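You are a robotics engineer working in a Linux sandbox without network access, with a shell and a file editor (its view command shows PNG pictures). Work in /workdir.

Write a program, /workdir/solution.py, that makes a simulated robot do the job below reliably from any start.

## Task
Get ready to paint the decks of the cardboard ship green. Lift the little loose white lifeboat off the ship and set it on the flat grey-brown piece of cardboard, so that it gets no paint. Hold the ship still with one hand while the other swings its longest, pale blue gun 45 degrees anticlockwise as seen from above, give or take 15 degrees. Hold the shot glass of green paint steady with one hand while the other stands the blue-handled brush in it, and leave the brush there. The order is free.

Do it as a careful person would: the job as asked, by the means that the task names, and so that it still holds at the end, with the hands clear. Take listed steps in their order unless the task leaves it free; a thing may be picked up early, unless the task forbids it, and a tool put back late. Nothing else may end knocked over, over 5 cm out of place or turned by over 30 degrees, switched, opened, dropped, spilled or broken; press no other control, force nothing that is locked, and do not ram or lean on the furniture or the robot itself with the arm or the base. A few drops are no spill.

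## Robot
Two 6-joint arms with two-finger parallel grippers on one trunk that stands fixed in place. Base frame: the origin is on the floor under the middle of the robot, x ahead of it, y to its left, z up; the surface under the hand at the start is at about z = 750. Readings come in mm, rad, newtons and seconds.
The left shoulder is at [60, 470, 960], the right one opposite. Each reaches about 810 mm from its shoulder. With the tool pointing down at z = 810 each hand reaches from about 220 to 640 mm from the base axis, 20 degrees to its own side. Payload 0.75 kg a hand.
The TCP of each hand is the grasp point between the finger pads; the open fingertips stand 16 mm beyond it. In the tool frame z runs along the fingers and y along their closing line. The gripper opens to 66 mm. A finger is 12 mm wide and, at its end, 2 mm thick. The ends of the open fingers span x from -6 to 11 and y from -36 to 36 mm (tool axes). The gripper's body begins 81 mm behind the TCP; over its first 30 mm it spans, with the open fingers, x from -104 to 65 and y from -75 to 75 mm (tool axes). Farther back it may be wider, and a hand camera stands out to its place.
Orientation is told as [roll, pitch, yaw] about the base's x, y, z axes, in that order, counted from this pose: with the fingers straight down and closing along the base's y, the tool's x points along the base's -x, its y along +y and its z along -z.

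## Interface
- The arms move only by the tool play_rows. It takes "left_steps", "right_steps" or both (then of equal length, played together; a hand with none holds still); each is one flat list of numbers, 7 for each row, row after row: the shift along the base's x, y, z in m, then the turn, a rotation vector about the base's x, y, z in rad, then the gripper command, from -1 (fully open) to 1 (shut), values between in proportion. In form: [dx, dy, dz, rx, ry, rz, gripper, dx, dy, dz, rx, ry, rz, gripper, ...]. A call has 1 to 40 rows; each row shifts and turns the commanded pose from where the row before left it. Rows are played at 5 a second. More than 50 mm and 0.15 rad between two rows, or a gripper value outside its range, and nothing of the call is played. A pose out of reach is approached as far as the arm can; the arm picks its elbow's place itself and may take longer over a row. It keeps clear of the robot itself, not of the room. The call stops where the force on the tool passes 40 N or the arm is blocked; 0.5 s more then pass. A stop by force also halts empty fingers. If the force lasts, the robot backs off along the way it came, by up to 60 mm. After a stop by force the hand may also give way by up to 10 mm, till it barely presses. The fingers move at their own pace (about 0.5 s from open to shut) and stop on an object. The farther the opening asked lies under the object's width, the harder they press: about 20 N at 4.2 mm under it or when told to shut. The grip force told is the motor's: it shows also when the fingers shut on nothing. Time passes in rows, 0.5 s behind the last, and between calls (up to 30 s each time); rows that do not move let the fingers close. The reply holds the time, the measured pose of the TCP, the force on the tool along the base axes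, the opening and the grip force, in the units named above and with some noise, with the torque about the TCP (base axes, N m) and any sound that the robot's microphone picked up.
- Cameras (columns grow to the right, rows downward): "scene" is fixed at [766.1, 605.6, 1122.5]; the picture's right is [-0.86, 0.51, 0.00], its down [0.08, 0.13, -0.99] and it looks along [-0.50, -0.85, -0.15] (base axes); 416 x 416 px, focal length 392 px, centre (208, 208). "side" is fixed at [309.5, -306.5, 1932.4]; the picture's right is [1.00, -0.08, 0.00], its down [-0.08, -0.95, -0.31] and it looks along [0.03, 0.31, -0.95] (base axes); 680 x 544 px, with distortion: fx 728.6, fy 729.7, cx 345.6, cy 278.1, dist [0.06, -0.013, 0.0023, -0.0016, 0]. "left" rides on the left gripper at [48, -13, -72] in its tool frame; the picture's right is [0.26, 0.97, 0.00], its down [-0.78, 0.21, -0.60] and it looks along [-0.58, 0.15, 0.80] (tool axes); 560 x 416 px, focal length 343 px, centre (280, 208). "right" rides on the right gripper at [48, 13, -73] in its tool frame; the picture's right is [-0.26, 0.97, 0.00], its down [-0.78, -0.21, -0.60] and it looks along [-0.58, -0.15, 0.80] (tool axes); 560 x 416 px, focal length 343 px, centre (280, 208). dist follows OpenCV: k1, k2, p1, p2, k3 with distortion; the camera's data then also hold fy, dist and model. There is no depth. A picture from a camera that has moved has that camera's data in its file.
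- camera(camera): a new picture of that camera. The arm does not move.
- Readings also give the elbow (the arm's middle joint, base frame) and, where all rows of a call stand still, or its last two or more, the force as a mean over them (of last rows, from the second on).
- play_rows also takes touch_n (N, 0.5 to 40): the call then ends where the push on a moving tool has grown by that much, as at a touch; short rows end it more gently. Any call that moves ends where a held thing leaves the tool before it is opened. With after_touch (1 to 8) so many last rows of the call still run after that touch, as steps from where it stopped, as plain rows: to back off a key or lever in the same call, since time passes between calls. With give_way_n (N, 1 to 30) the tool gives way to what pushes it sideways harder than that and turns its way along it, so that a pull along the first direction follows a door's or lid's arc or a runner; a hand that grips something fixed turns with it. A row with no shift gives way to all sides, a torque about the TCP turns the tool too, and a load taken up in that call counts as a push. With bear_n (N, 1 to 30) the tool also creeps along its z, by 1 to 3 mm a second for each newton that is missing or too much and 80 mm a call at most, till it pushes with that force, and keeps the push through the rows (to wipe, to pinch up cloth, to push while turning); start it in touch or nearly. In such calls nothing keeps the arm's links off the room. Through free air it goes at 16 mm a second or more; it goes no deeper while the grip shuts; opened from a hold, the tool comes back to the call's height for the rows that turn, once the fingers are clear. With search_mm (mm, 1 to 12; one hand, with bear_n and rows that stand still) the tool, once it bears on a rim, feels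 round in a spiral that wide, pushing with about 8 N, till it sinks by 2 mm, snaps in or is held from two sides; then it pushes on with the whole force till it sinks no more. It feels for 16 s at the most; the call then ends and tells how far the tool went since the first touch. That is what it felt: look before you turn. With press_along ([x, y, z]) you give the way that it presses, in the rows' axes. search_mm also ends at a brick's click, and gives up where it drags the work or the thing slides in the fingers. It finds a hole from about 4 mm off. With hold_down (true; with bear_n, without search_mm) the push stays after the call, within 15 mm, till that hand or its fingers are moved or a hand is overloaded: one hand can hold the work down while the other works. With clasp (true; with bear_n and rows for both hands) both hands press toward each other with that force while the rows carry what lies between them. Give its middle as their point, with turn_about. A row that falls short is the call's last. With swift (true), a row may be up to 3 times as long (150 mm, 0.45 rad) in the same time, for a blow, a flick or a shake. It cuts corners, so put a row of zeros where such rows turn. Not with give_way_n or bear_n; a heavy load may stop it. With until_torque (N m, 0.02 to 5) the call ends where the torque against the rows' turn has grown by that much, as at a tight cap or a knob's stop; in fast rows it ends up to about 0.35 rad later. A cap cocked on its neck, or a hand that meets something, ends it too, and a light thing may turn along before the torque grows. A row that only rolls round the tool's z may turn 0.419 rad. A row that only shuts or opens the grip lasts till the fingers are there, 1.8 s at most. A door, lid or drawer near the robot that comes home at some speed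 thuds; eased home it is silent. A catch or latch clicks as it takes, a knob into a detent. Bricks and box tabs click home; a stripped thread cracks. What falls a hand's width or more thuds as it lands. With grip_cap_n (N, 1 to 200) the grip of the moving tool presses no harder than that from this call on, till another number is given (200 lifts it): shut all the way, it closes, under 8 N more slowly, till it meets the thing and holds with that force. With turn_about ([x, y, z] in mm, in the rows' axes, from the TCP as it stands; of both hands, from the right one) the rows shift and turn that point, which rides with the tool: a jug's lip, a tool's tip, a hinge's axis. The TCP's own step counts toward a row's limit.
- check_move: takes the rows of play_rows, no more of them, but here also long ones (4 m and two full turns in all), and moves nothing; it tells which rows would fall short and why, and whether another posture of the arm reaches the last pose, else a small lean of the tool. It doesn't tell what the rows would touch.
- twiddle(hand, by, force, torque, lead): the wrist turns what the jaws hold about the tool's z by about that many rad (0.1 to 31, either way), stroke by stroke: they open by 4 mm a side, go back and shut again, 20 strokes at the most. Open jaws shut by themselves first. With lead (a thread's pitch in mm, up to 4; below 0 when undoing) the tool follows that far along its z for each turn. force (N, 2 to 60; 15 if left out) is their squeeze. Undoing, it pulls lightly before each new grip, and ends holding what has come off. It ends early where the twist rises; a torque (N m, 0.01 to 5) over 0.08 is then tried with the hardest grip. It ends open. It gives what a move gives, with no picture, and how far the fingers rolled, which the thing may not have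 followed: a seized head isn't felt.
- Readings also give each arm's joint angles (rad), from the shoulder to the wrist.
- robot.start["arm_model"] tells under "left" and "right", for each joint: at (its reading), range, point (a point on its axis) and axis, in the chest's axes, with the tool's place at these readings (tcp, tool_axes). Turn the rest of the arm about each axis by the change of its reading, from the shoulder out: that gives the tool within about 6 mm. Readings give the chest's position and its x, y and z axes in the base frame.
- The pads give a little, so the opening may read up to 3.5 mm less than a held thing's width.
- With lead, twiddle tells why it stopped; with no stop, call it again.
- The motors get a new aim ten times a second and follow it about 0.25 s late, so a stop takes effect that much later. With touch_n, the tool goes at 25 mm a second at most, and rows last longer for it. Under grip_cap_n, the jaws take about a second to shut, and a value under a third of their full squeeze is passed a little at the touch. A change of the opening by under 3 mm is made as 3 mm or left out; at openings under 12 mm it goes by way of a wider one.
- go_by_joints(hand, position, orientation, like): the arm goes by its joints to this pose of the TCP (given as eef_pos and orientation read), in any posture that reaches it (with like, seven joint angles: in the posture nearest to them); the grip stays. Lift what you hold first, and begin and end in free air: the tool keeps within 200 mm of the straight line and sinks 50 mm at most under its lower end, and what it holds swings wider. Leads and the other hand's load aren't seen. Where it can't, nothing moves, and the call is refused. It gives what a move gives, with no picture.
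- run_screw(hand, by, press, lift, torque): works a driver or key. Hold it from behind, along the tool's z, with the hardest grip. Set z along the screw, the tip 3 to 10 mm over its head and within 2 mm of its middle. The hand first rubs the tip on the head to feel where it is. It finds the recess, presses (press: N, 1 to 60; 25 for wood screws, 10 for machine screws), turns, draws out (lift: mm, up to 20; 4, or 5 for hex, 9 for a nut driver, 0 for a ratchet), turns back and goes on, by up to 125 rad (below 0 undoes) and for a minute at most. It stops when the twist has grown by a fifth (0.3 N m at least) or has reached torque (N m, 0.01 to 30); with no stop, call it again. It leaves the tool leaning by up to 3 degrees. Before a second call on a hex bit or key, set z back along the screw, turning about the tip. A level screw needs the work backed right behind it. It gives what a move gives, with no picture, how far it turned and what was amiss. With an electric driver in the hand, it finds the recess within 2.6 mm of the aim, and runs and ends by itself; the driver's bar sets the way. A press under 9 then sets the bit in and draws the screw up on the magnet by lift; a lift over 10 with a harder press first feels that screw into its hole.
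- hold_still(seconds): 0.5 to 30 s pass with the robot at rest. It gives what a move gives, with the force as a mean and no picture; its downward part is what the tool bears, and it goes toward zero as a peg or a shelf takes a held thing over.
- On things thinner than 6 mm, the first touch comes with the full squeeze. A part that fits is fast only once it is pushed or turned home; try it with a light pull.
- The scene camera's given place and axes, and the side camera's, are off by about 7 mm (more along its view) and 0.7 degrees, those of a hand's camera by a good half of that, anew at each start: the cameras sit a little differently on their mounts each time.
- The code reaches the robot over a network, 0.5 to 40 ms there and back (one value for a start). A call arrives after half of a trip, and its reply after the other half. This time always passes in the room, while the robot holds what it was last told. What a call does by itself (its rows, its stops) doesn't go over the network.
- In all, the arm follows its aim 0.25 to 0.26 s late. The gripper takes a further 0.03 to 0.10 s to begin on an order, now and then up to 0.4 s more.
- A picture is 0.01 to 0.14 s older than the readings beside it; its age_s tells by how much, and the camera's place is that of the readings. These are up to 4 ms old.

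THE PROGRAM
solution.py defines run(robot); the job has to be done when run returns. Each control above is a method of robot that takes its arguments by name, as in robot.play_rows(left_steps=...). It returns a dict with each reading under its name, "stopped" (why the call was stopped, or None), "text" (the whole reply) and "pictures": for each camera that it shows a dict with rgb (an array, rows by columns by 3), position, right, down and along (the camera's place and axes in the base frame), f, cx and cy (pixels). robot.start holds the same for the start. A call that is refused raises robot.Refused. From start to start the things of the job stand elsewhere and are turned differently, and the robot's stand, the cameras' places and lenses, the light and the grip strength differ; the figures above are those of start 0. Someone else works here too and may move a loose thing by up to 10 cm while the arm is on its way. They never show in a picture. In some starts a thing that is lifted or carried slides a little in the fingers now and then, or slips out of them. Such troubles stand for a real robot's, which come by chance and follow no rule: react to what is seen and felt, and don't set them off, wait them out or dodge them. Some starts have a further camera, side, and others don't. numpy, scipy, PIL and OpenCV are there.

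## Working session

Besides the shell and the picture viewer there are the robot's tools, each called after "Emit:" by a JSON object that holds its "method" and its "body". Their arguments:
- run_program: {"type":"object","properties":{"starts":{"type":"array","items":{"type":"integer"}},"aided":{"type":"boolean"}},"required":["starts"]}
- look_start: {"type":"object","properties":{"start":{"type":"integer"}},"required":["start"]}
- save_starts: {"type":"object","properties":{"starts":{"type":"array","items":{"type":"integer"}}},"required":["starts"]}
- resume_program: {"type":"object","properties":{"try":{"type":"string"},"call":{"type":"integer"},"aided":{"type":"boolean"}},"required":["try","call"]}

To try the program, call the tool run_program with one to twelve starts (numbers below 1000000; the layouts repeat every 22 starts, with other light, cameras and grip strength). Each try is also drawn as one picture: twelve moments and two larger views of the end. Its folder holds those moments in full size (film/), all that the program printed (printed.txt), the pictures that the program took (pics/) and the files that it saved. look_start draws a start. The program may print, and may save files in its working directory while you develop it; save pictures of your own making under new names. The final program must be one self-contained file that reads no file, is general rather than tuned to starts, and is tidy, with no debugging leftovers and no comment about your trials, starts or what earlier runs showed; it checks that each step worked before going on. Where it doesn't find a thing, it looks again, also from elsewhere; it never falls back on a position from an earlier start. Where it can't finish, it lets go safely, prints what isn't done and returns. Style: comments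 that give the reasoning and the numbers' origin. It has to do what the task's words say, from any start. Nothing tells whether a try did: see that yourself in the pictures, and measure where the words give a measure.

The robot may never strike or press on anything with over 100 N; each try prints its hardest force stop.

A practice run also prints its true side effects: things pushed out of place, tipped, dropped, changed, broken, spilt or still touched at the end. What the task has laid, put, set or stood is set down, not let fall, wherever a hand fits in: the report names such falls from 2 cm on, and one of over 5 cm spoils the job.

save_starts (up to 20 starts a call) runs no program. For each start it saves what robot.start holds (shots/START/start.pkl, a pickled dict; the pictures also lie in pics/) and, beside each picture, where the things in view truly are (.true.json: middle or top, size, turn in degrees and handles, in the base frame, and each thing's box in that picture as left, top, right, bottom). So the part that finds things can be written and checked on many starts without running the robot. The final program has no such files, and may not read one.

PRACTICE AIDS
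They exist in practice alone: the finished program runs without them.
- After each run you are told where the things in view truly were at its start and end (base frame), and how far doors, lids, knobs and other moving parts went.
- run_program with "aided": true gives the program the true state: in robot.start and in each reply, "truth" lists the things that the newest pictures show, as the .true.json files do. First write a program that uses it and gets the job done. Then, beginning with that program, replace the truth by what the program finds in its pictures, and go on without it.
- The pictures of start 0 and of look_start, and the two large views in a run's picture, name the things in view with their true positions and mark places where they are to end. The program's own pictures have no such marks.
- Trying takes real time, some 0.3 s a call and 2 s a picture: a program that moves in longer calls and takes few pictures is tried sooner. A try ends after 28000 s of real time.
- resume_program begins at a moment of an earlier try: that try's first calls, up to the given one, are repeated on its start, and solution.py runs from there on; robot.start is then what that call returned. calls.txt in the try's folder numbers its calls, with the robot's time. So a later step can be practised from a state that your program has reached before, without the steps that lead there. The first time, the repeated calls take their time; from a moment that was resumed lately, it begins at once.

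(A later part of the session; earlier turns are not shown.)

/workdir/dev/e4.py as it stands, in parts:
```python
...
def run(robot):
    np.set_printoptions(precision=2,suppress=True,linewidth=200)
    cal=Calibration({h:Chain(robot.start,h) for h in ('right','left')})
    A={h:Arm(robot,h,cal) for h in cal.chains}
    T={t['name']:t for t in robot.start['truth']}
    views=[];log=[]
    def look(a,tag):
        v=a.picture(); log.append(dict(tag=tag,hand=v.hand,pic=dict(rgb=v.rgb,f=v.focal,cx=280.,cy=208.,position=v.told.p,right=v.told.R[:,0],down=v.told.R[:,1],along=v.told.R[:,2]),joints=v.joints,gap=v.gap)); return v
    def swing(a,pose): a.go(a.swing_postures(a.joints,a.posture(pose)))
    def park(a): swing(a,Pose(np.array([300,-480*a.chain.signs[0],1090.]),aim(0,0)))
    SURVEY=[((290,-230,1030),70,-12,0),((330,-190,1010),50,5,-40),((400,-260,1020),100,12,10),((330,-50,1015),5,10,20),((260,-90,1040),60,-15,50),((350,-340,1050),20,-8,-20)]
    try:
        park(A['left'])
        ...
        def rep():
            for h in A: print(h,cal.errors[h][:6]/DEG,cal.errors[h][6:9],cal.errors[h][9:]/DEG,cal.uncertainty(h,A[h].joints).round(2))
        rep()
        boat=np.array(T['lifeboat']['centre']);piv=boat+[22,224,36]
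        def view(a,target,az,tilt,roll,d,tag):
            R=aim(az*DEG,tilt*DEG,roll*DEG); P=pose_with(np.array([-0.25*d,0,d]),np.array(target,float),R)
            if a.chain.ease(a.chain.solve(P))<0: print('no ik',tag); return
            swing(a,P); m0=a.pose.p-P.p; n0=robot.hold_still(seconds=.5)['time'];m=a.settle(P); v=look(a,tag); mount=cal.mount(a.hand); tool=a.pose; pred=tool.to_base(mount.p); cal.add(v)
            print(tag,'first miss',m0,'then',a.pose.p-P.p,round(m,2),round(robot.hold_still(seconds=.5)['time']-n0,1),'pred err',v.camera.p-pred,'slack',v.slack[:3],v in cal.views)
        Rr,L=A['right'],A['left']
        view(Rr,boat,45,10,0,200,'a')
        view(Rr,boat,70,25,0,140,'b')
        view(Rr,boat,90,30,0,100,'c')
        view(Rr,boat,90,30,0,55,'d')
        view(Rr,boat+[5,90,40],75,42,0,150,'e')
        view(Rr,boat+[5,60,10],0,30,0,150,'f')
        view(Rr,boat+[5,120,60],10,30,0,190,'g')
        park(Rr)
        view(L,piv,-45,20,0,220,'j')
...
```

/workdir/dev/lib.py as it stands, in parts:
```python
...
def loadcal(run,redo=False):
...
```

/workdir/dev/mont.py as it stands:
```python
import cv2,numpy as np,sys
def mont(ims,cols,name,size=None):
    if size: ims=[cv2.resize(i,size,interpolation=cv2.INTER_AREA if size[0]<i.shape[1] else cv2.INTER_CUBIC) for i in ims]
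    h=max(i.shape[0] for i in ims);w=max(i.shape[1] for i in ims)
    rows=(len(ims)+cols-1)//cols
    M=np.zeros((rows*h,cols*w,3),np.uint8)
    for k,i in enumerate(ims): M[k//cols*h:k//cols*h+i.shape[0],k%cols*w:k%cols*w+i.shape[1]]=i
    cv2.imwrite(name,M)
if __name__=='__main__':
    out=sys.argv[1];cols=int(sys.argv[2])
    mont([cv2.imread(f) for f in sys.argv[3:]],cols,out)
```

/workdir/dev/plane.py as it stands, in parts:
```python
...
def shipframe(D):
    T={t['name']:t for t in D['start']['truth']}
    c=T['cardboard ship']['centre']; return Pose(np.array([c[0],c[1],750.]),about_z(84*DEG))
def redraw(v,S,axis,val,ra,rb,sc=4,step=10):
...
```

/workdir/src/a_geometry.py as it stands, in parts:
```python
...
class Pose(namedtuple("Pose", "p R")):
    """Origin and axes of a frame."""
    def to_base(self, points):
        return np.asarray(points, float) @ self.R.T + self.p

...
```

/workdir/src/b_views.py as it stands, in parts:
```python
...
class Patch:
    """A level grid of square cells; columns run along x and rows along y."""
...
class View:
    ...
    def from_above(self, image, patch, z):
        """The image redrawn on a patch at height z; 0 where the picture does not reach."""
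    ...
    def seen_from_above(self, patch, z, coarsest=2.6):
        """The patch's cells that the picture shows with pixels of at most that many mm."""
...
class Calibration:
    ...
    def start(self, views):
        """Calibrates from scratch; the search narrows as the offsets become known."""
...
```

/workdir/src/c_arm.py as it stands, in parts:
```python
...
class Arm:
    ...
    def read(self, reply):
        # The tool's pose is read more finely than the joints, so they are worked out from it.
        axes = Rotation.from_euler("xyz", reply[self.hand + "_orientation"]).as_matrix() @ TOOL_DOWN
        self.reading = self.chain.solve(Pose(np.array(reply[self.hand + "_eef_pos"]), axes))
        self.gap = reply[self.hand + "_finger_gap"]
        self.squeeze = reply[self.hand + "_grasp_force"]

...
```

View /workdir/view/a.png

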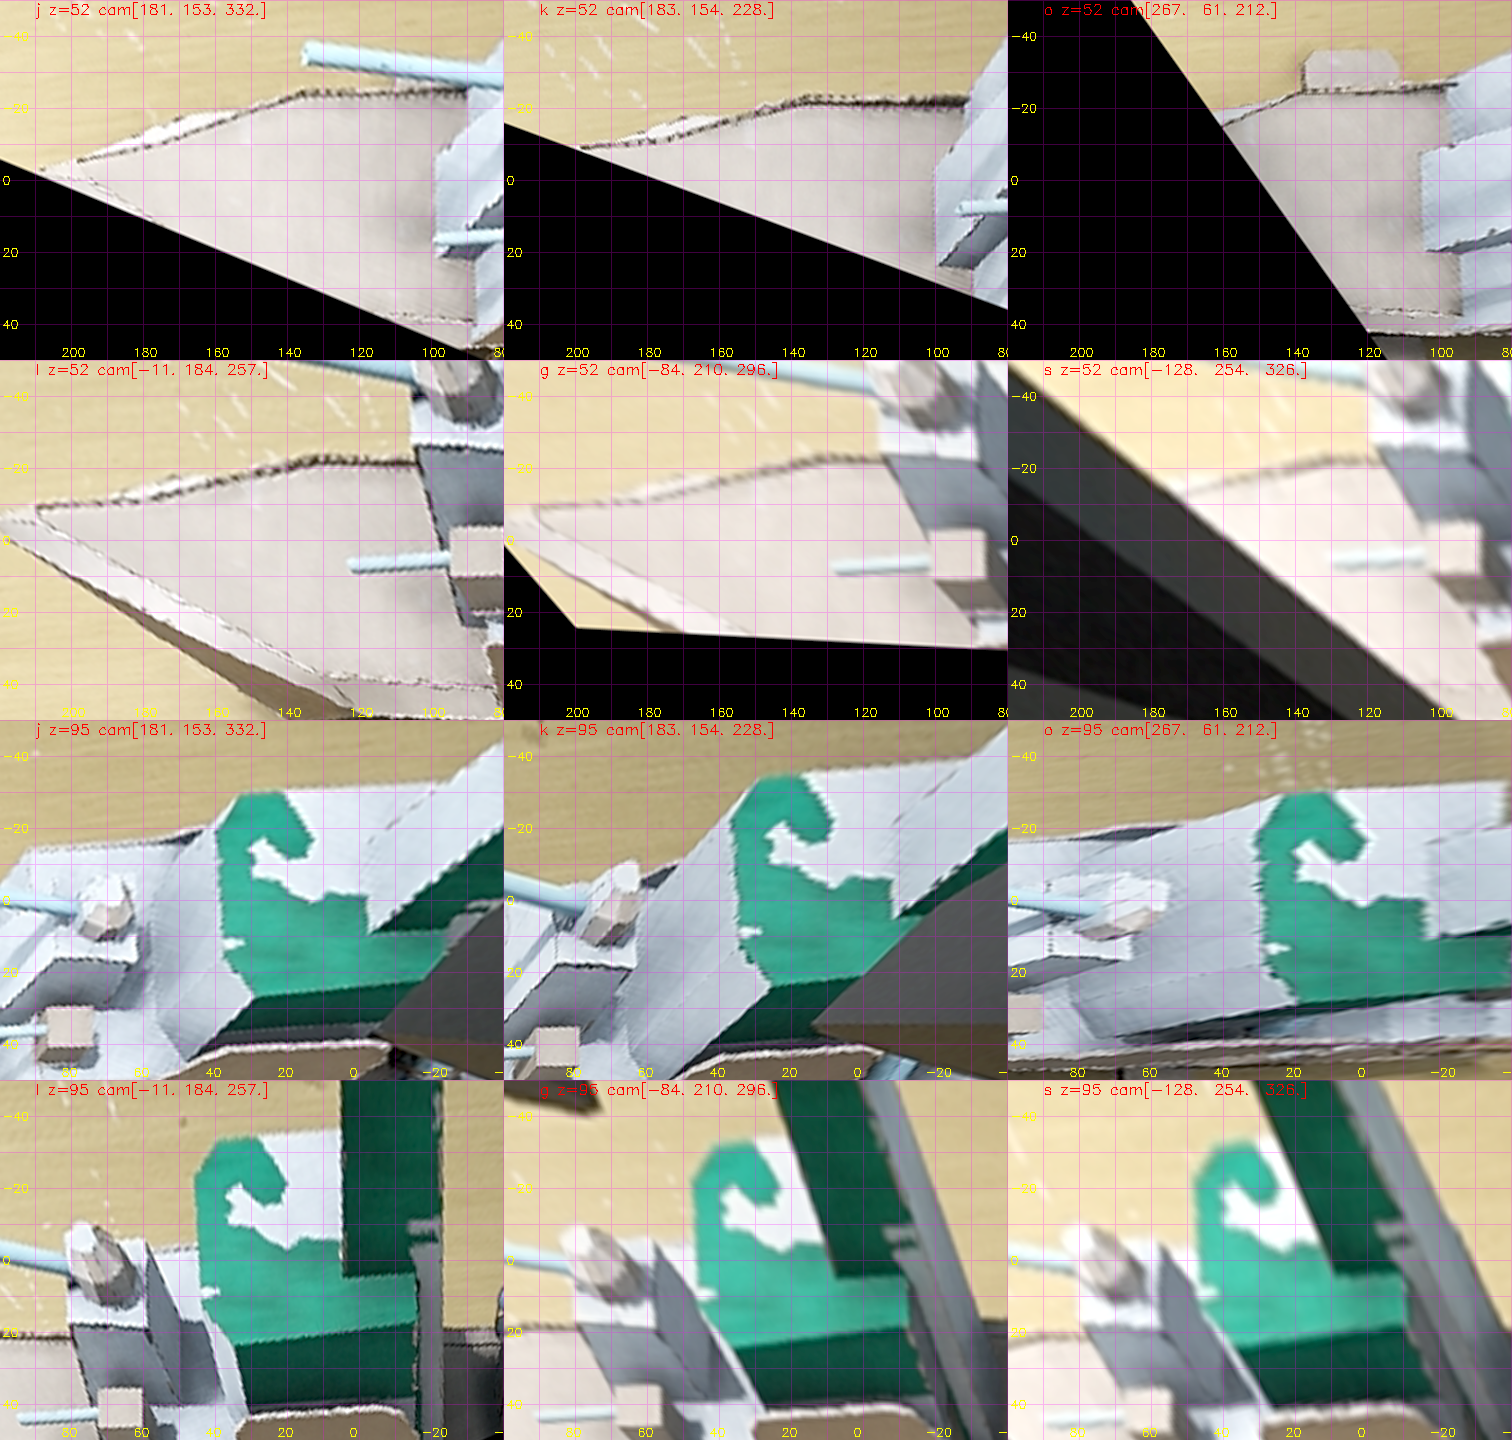

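```bash
cd /workdir && cat > dev/t2.py <<'EOF'
from plane import *
cal,V,D=loadcal('007_start4'); S=shipframe(D); S=Pose(S.to_base([2.7,5,0]),S.R); W={v.tag:v for v in V}
ims=[redraw(W[t],S,0,-22,(-50,50),(40,215),sc=3.8) for t in 'bcde']
ims+=[redraw(W[t],S,1,11,(-60,40),(40,215),sc=3.8) for t in 'lgko']
mont(ims,4,'view/a.png')
EOF
python3 dev/t2.py
```

```text
(no output)
```

View /workdir/view/a.png

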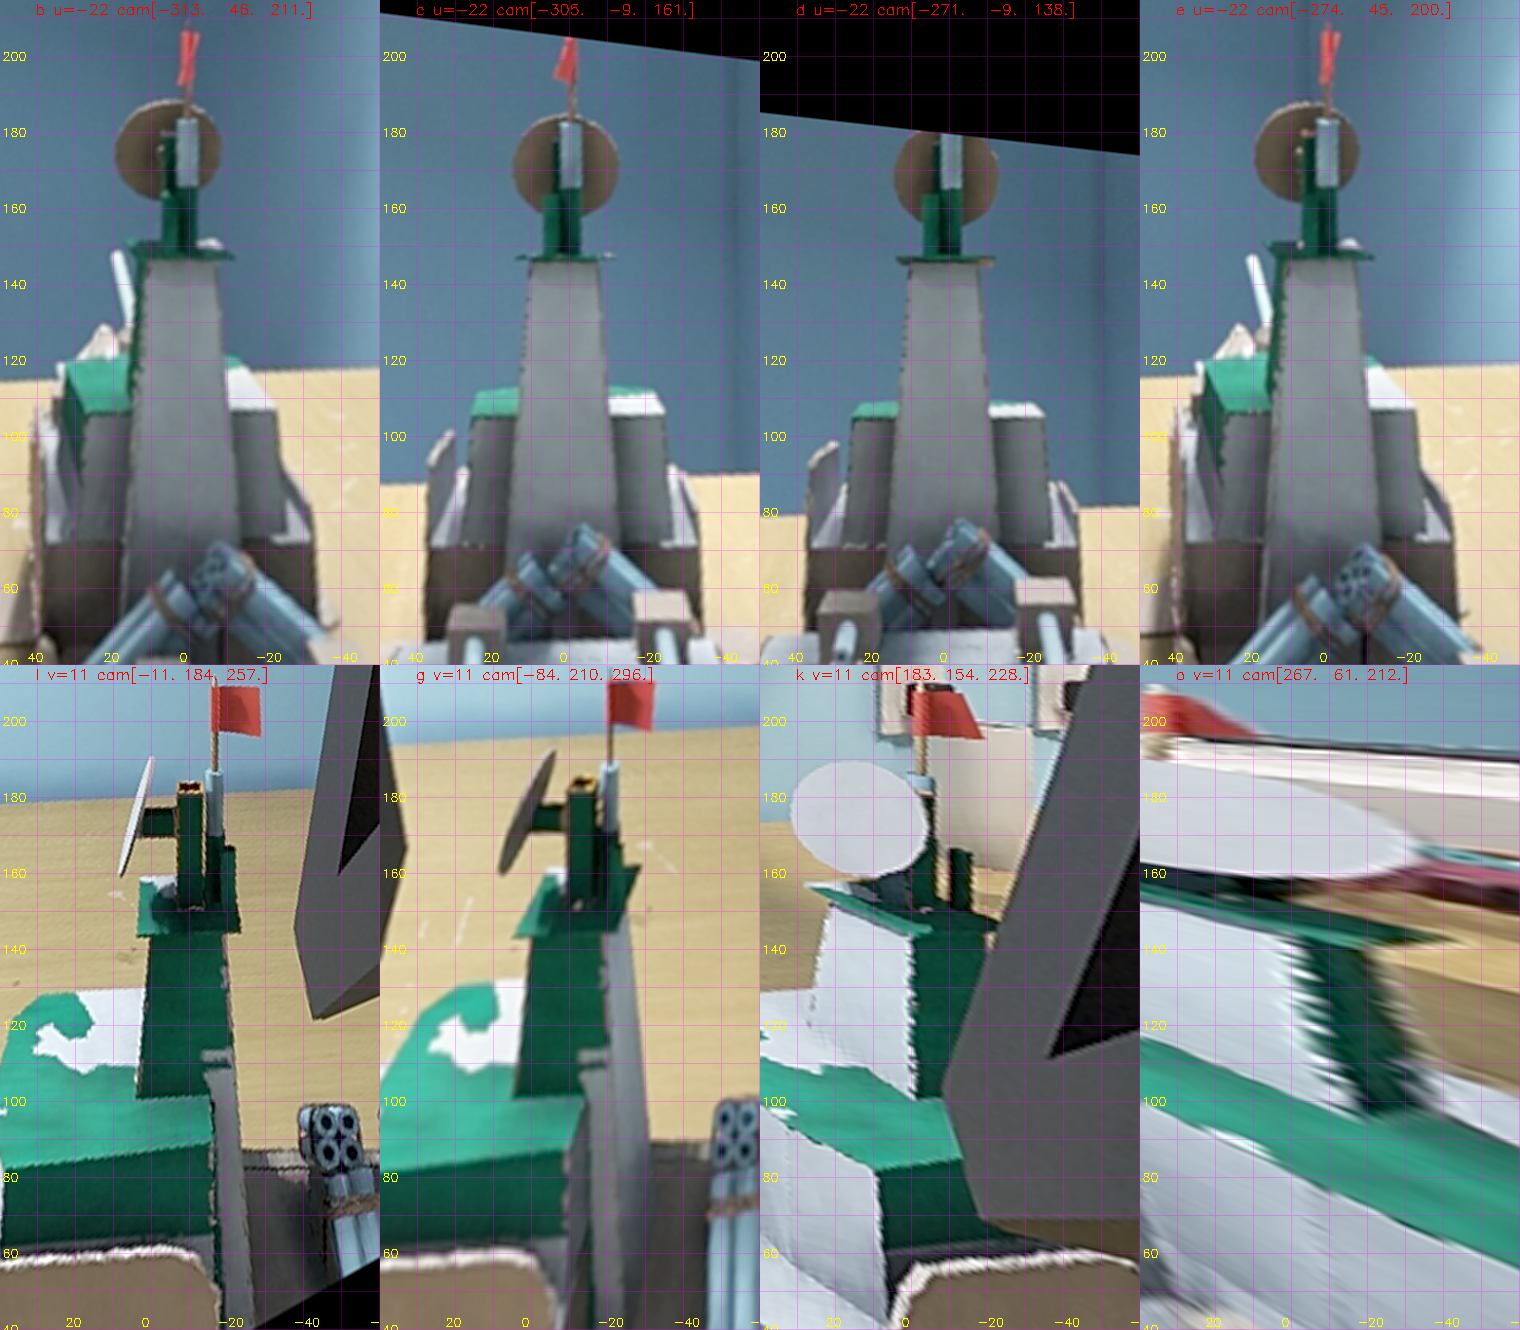

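```bash
cd /workdir && cat > dev/t2.py <<'EOF'
from plane import *
cal,V,D=loadcal('007_start4'); S=shipframe(D); S=Pose(S.to_base([2.7,5,0]),S.R); W={v.tag:v for v in V}
ims=[redraw(W[t],S,1,1,(40,170),(40,125),sc=3.8) for t in 'lgj']
ims+=[redraw(W[t],S,1,1,(40,170),(40,125),sc=3.8) for t in 'k']+[redraw(V[i],S,1,1,(40,170),(40,125),sc=3.8) for i in (3,9)]
ims+=[redraw(W[t],S,2,106,(40,170),(-42,43),sc=3.8) for t in 'ojk']
ims+=[redraw(W[t],S,2,2,(30,160),(0,85),sc=3.8) for t in 'o']+[redraw(W[t],S,2,2,(-180,-50),(0,85),sc=3.8) for t in 'a']+[redraw(W[t],S,2,2,(-180,-50),(-85,0),sc=3.8) for t in 'c']
mont(ims,3,'view/a.png')
EOF
python3 dev/t2.py
```

```text
(no output)
```

View /workdir/view/a.png

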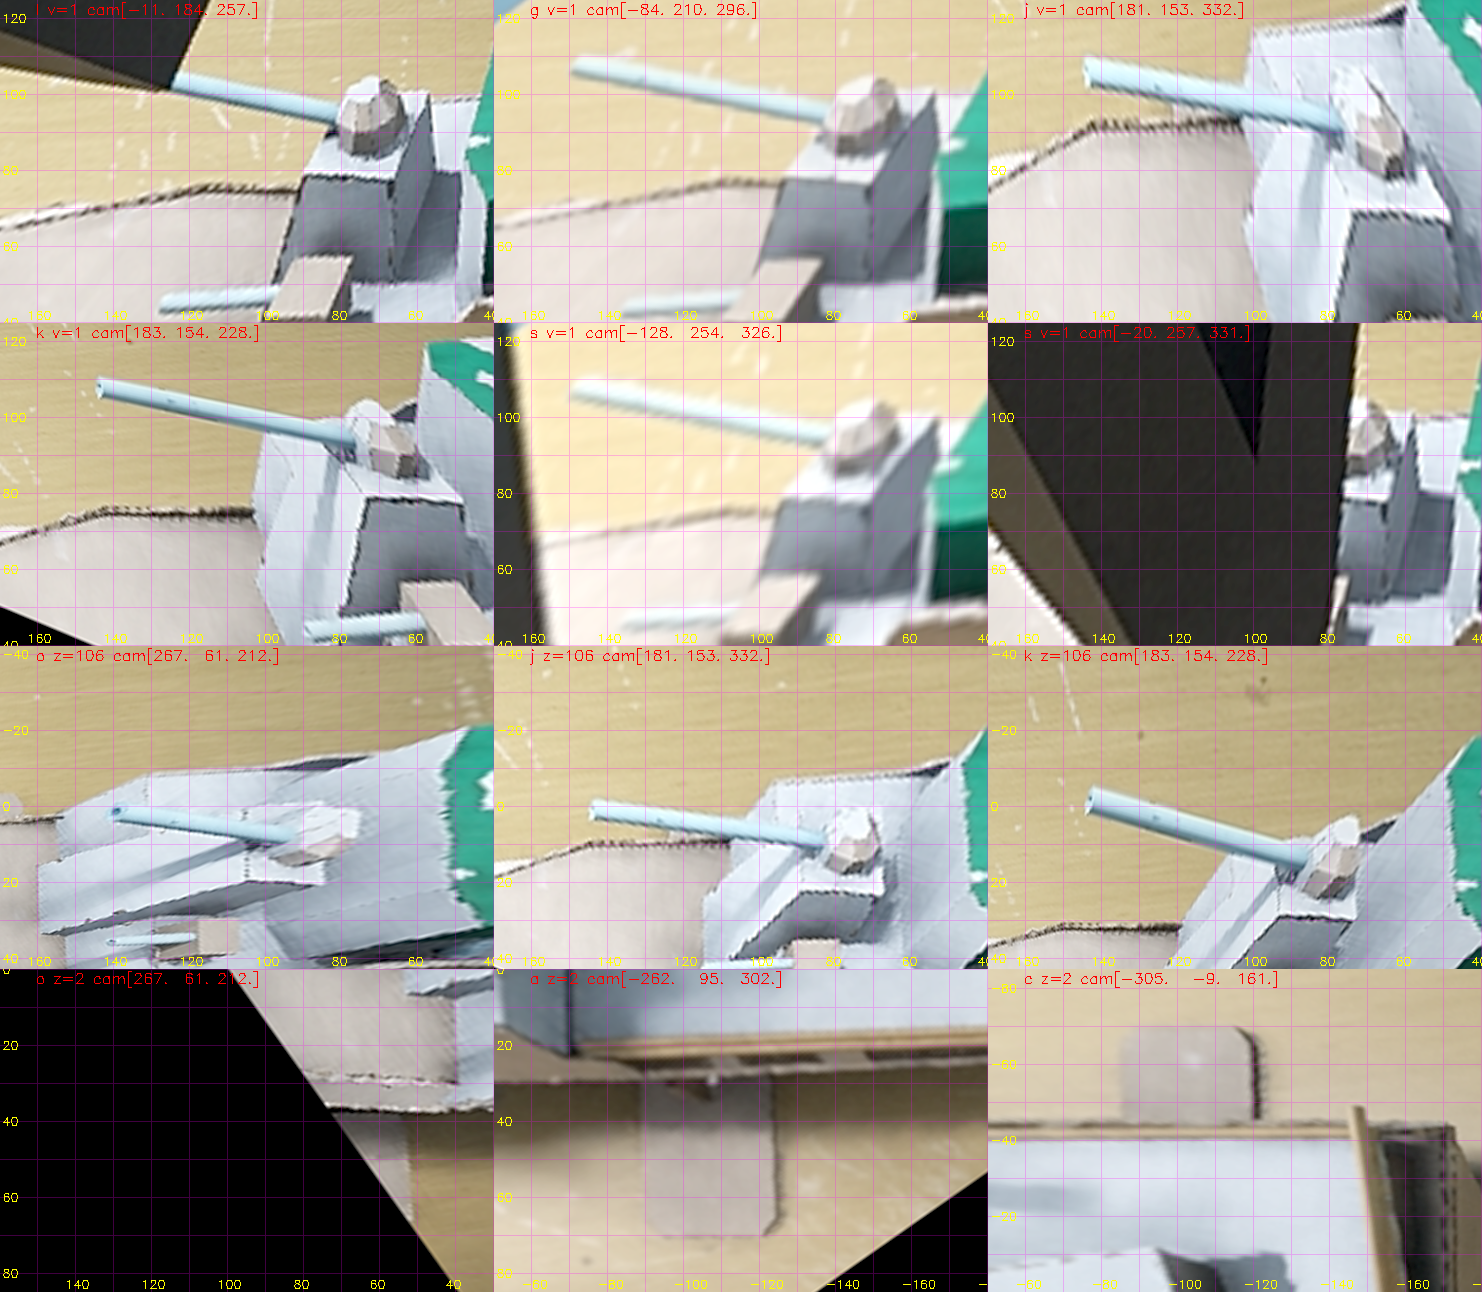

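```bash
cd /workdir
cat > dev/t3.py <<'EOF'
from lib import *
import warnings; warnings.simplefilter('ignore')
ims=[]
for run in sys.argv[1:]:
  cal,V,D=loadcal(run); V=[v for v in V if v.tag=='s']
  P=Patch((100,-560),(760,360),2)
  for z in (752,800):
    st=[]
    for v in V:
        im=v.from_above(v.rgb.astype(np.float32),P,z); im[~v.seen_from_above(P,z,3.5)]=np.nan; st.append(im)
    m=np.nan_to_num(np.nanmedian(st,0)); ims.append(m[::-1,:,::-1].astype(np.uint8))
  n=(~np.isnan(np.array(st)[...,0])).sum(0); ims.append(cv2.applyColorMap((n*25).astype(np.uint8),cv2.COLORMAP_JET)[::-1])
mont([cv2.resize(i,None,fx=1.5,fy=1.5) for i in ims],3,'view/a.png')
EOF
python3 dev/t3.py 007_start4 007_start3
```

```text
(no output)
```

View /workdir/view/a.png

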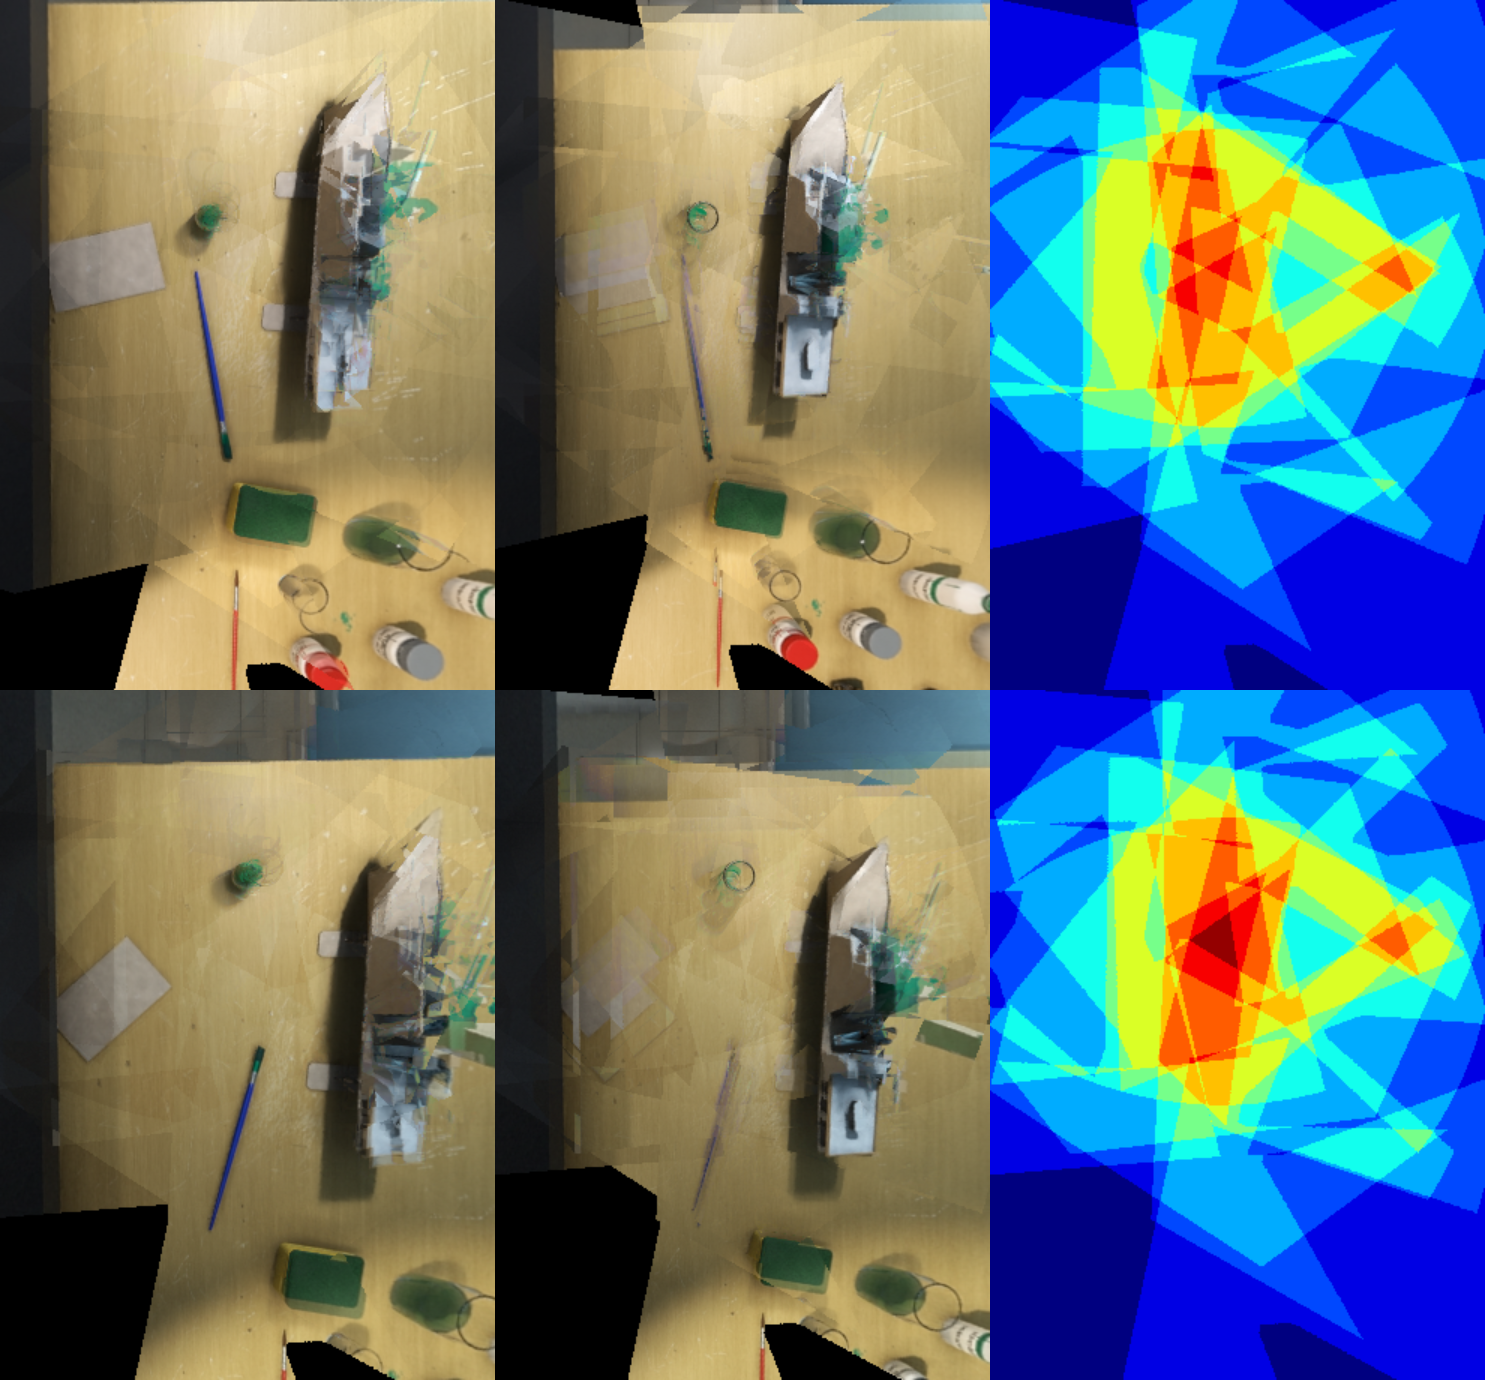

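```bash
cd /workdir && python3 - <<'EOF'
s=open('dev/e4.py').read()
s=s.replace("m=a.settle(P); v=look(a,tag);","m=0; v=look(a,tag);")
s=s.replace(" n0=robot.hold_still(seconds=.5)['time'];","").replace(",round(robot.hold_still(seconds=.5)['time']-n0,1)","")
i=s.index("        view(Rr,boat,45,10,0,200,'a')");j=s.index("        rep()\n    finally")
s=s[:i]+'''        view(Rr,boat,70,20,0,160,'b')
        view(Rr,boat,90,30,0,60,'d')
        view(Rr,boat+[5,90,40],75,42,0,150,'e')
        park(Rr)
        view(L,piv,-45,35,0,150,'k')
        park(L)
'''+s[j:]
s=s.replace("T={t['name']:t for t in robot.start['truth']}","T={t['name']:t for t in robot.start['truth']}; print(list(T))")
open('dev/e4.py','w').write(s)
EOF
cat src/a_geometry.py src/b_views.py src/c_arm.py dev/e4.py > solution.py
```

```text
(no output)
```

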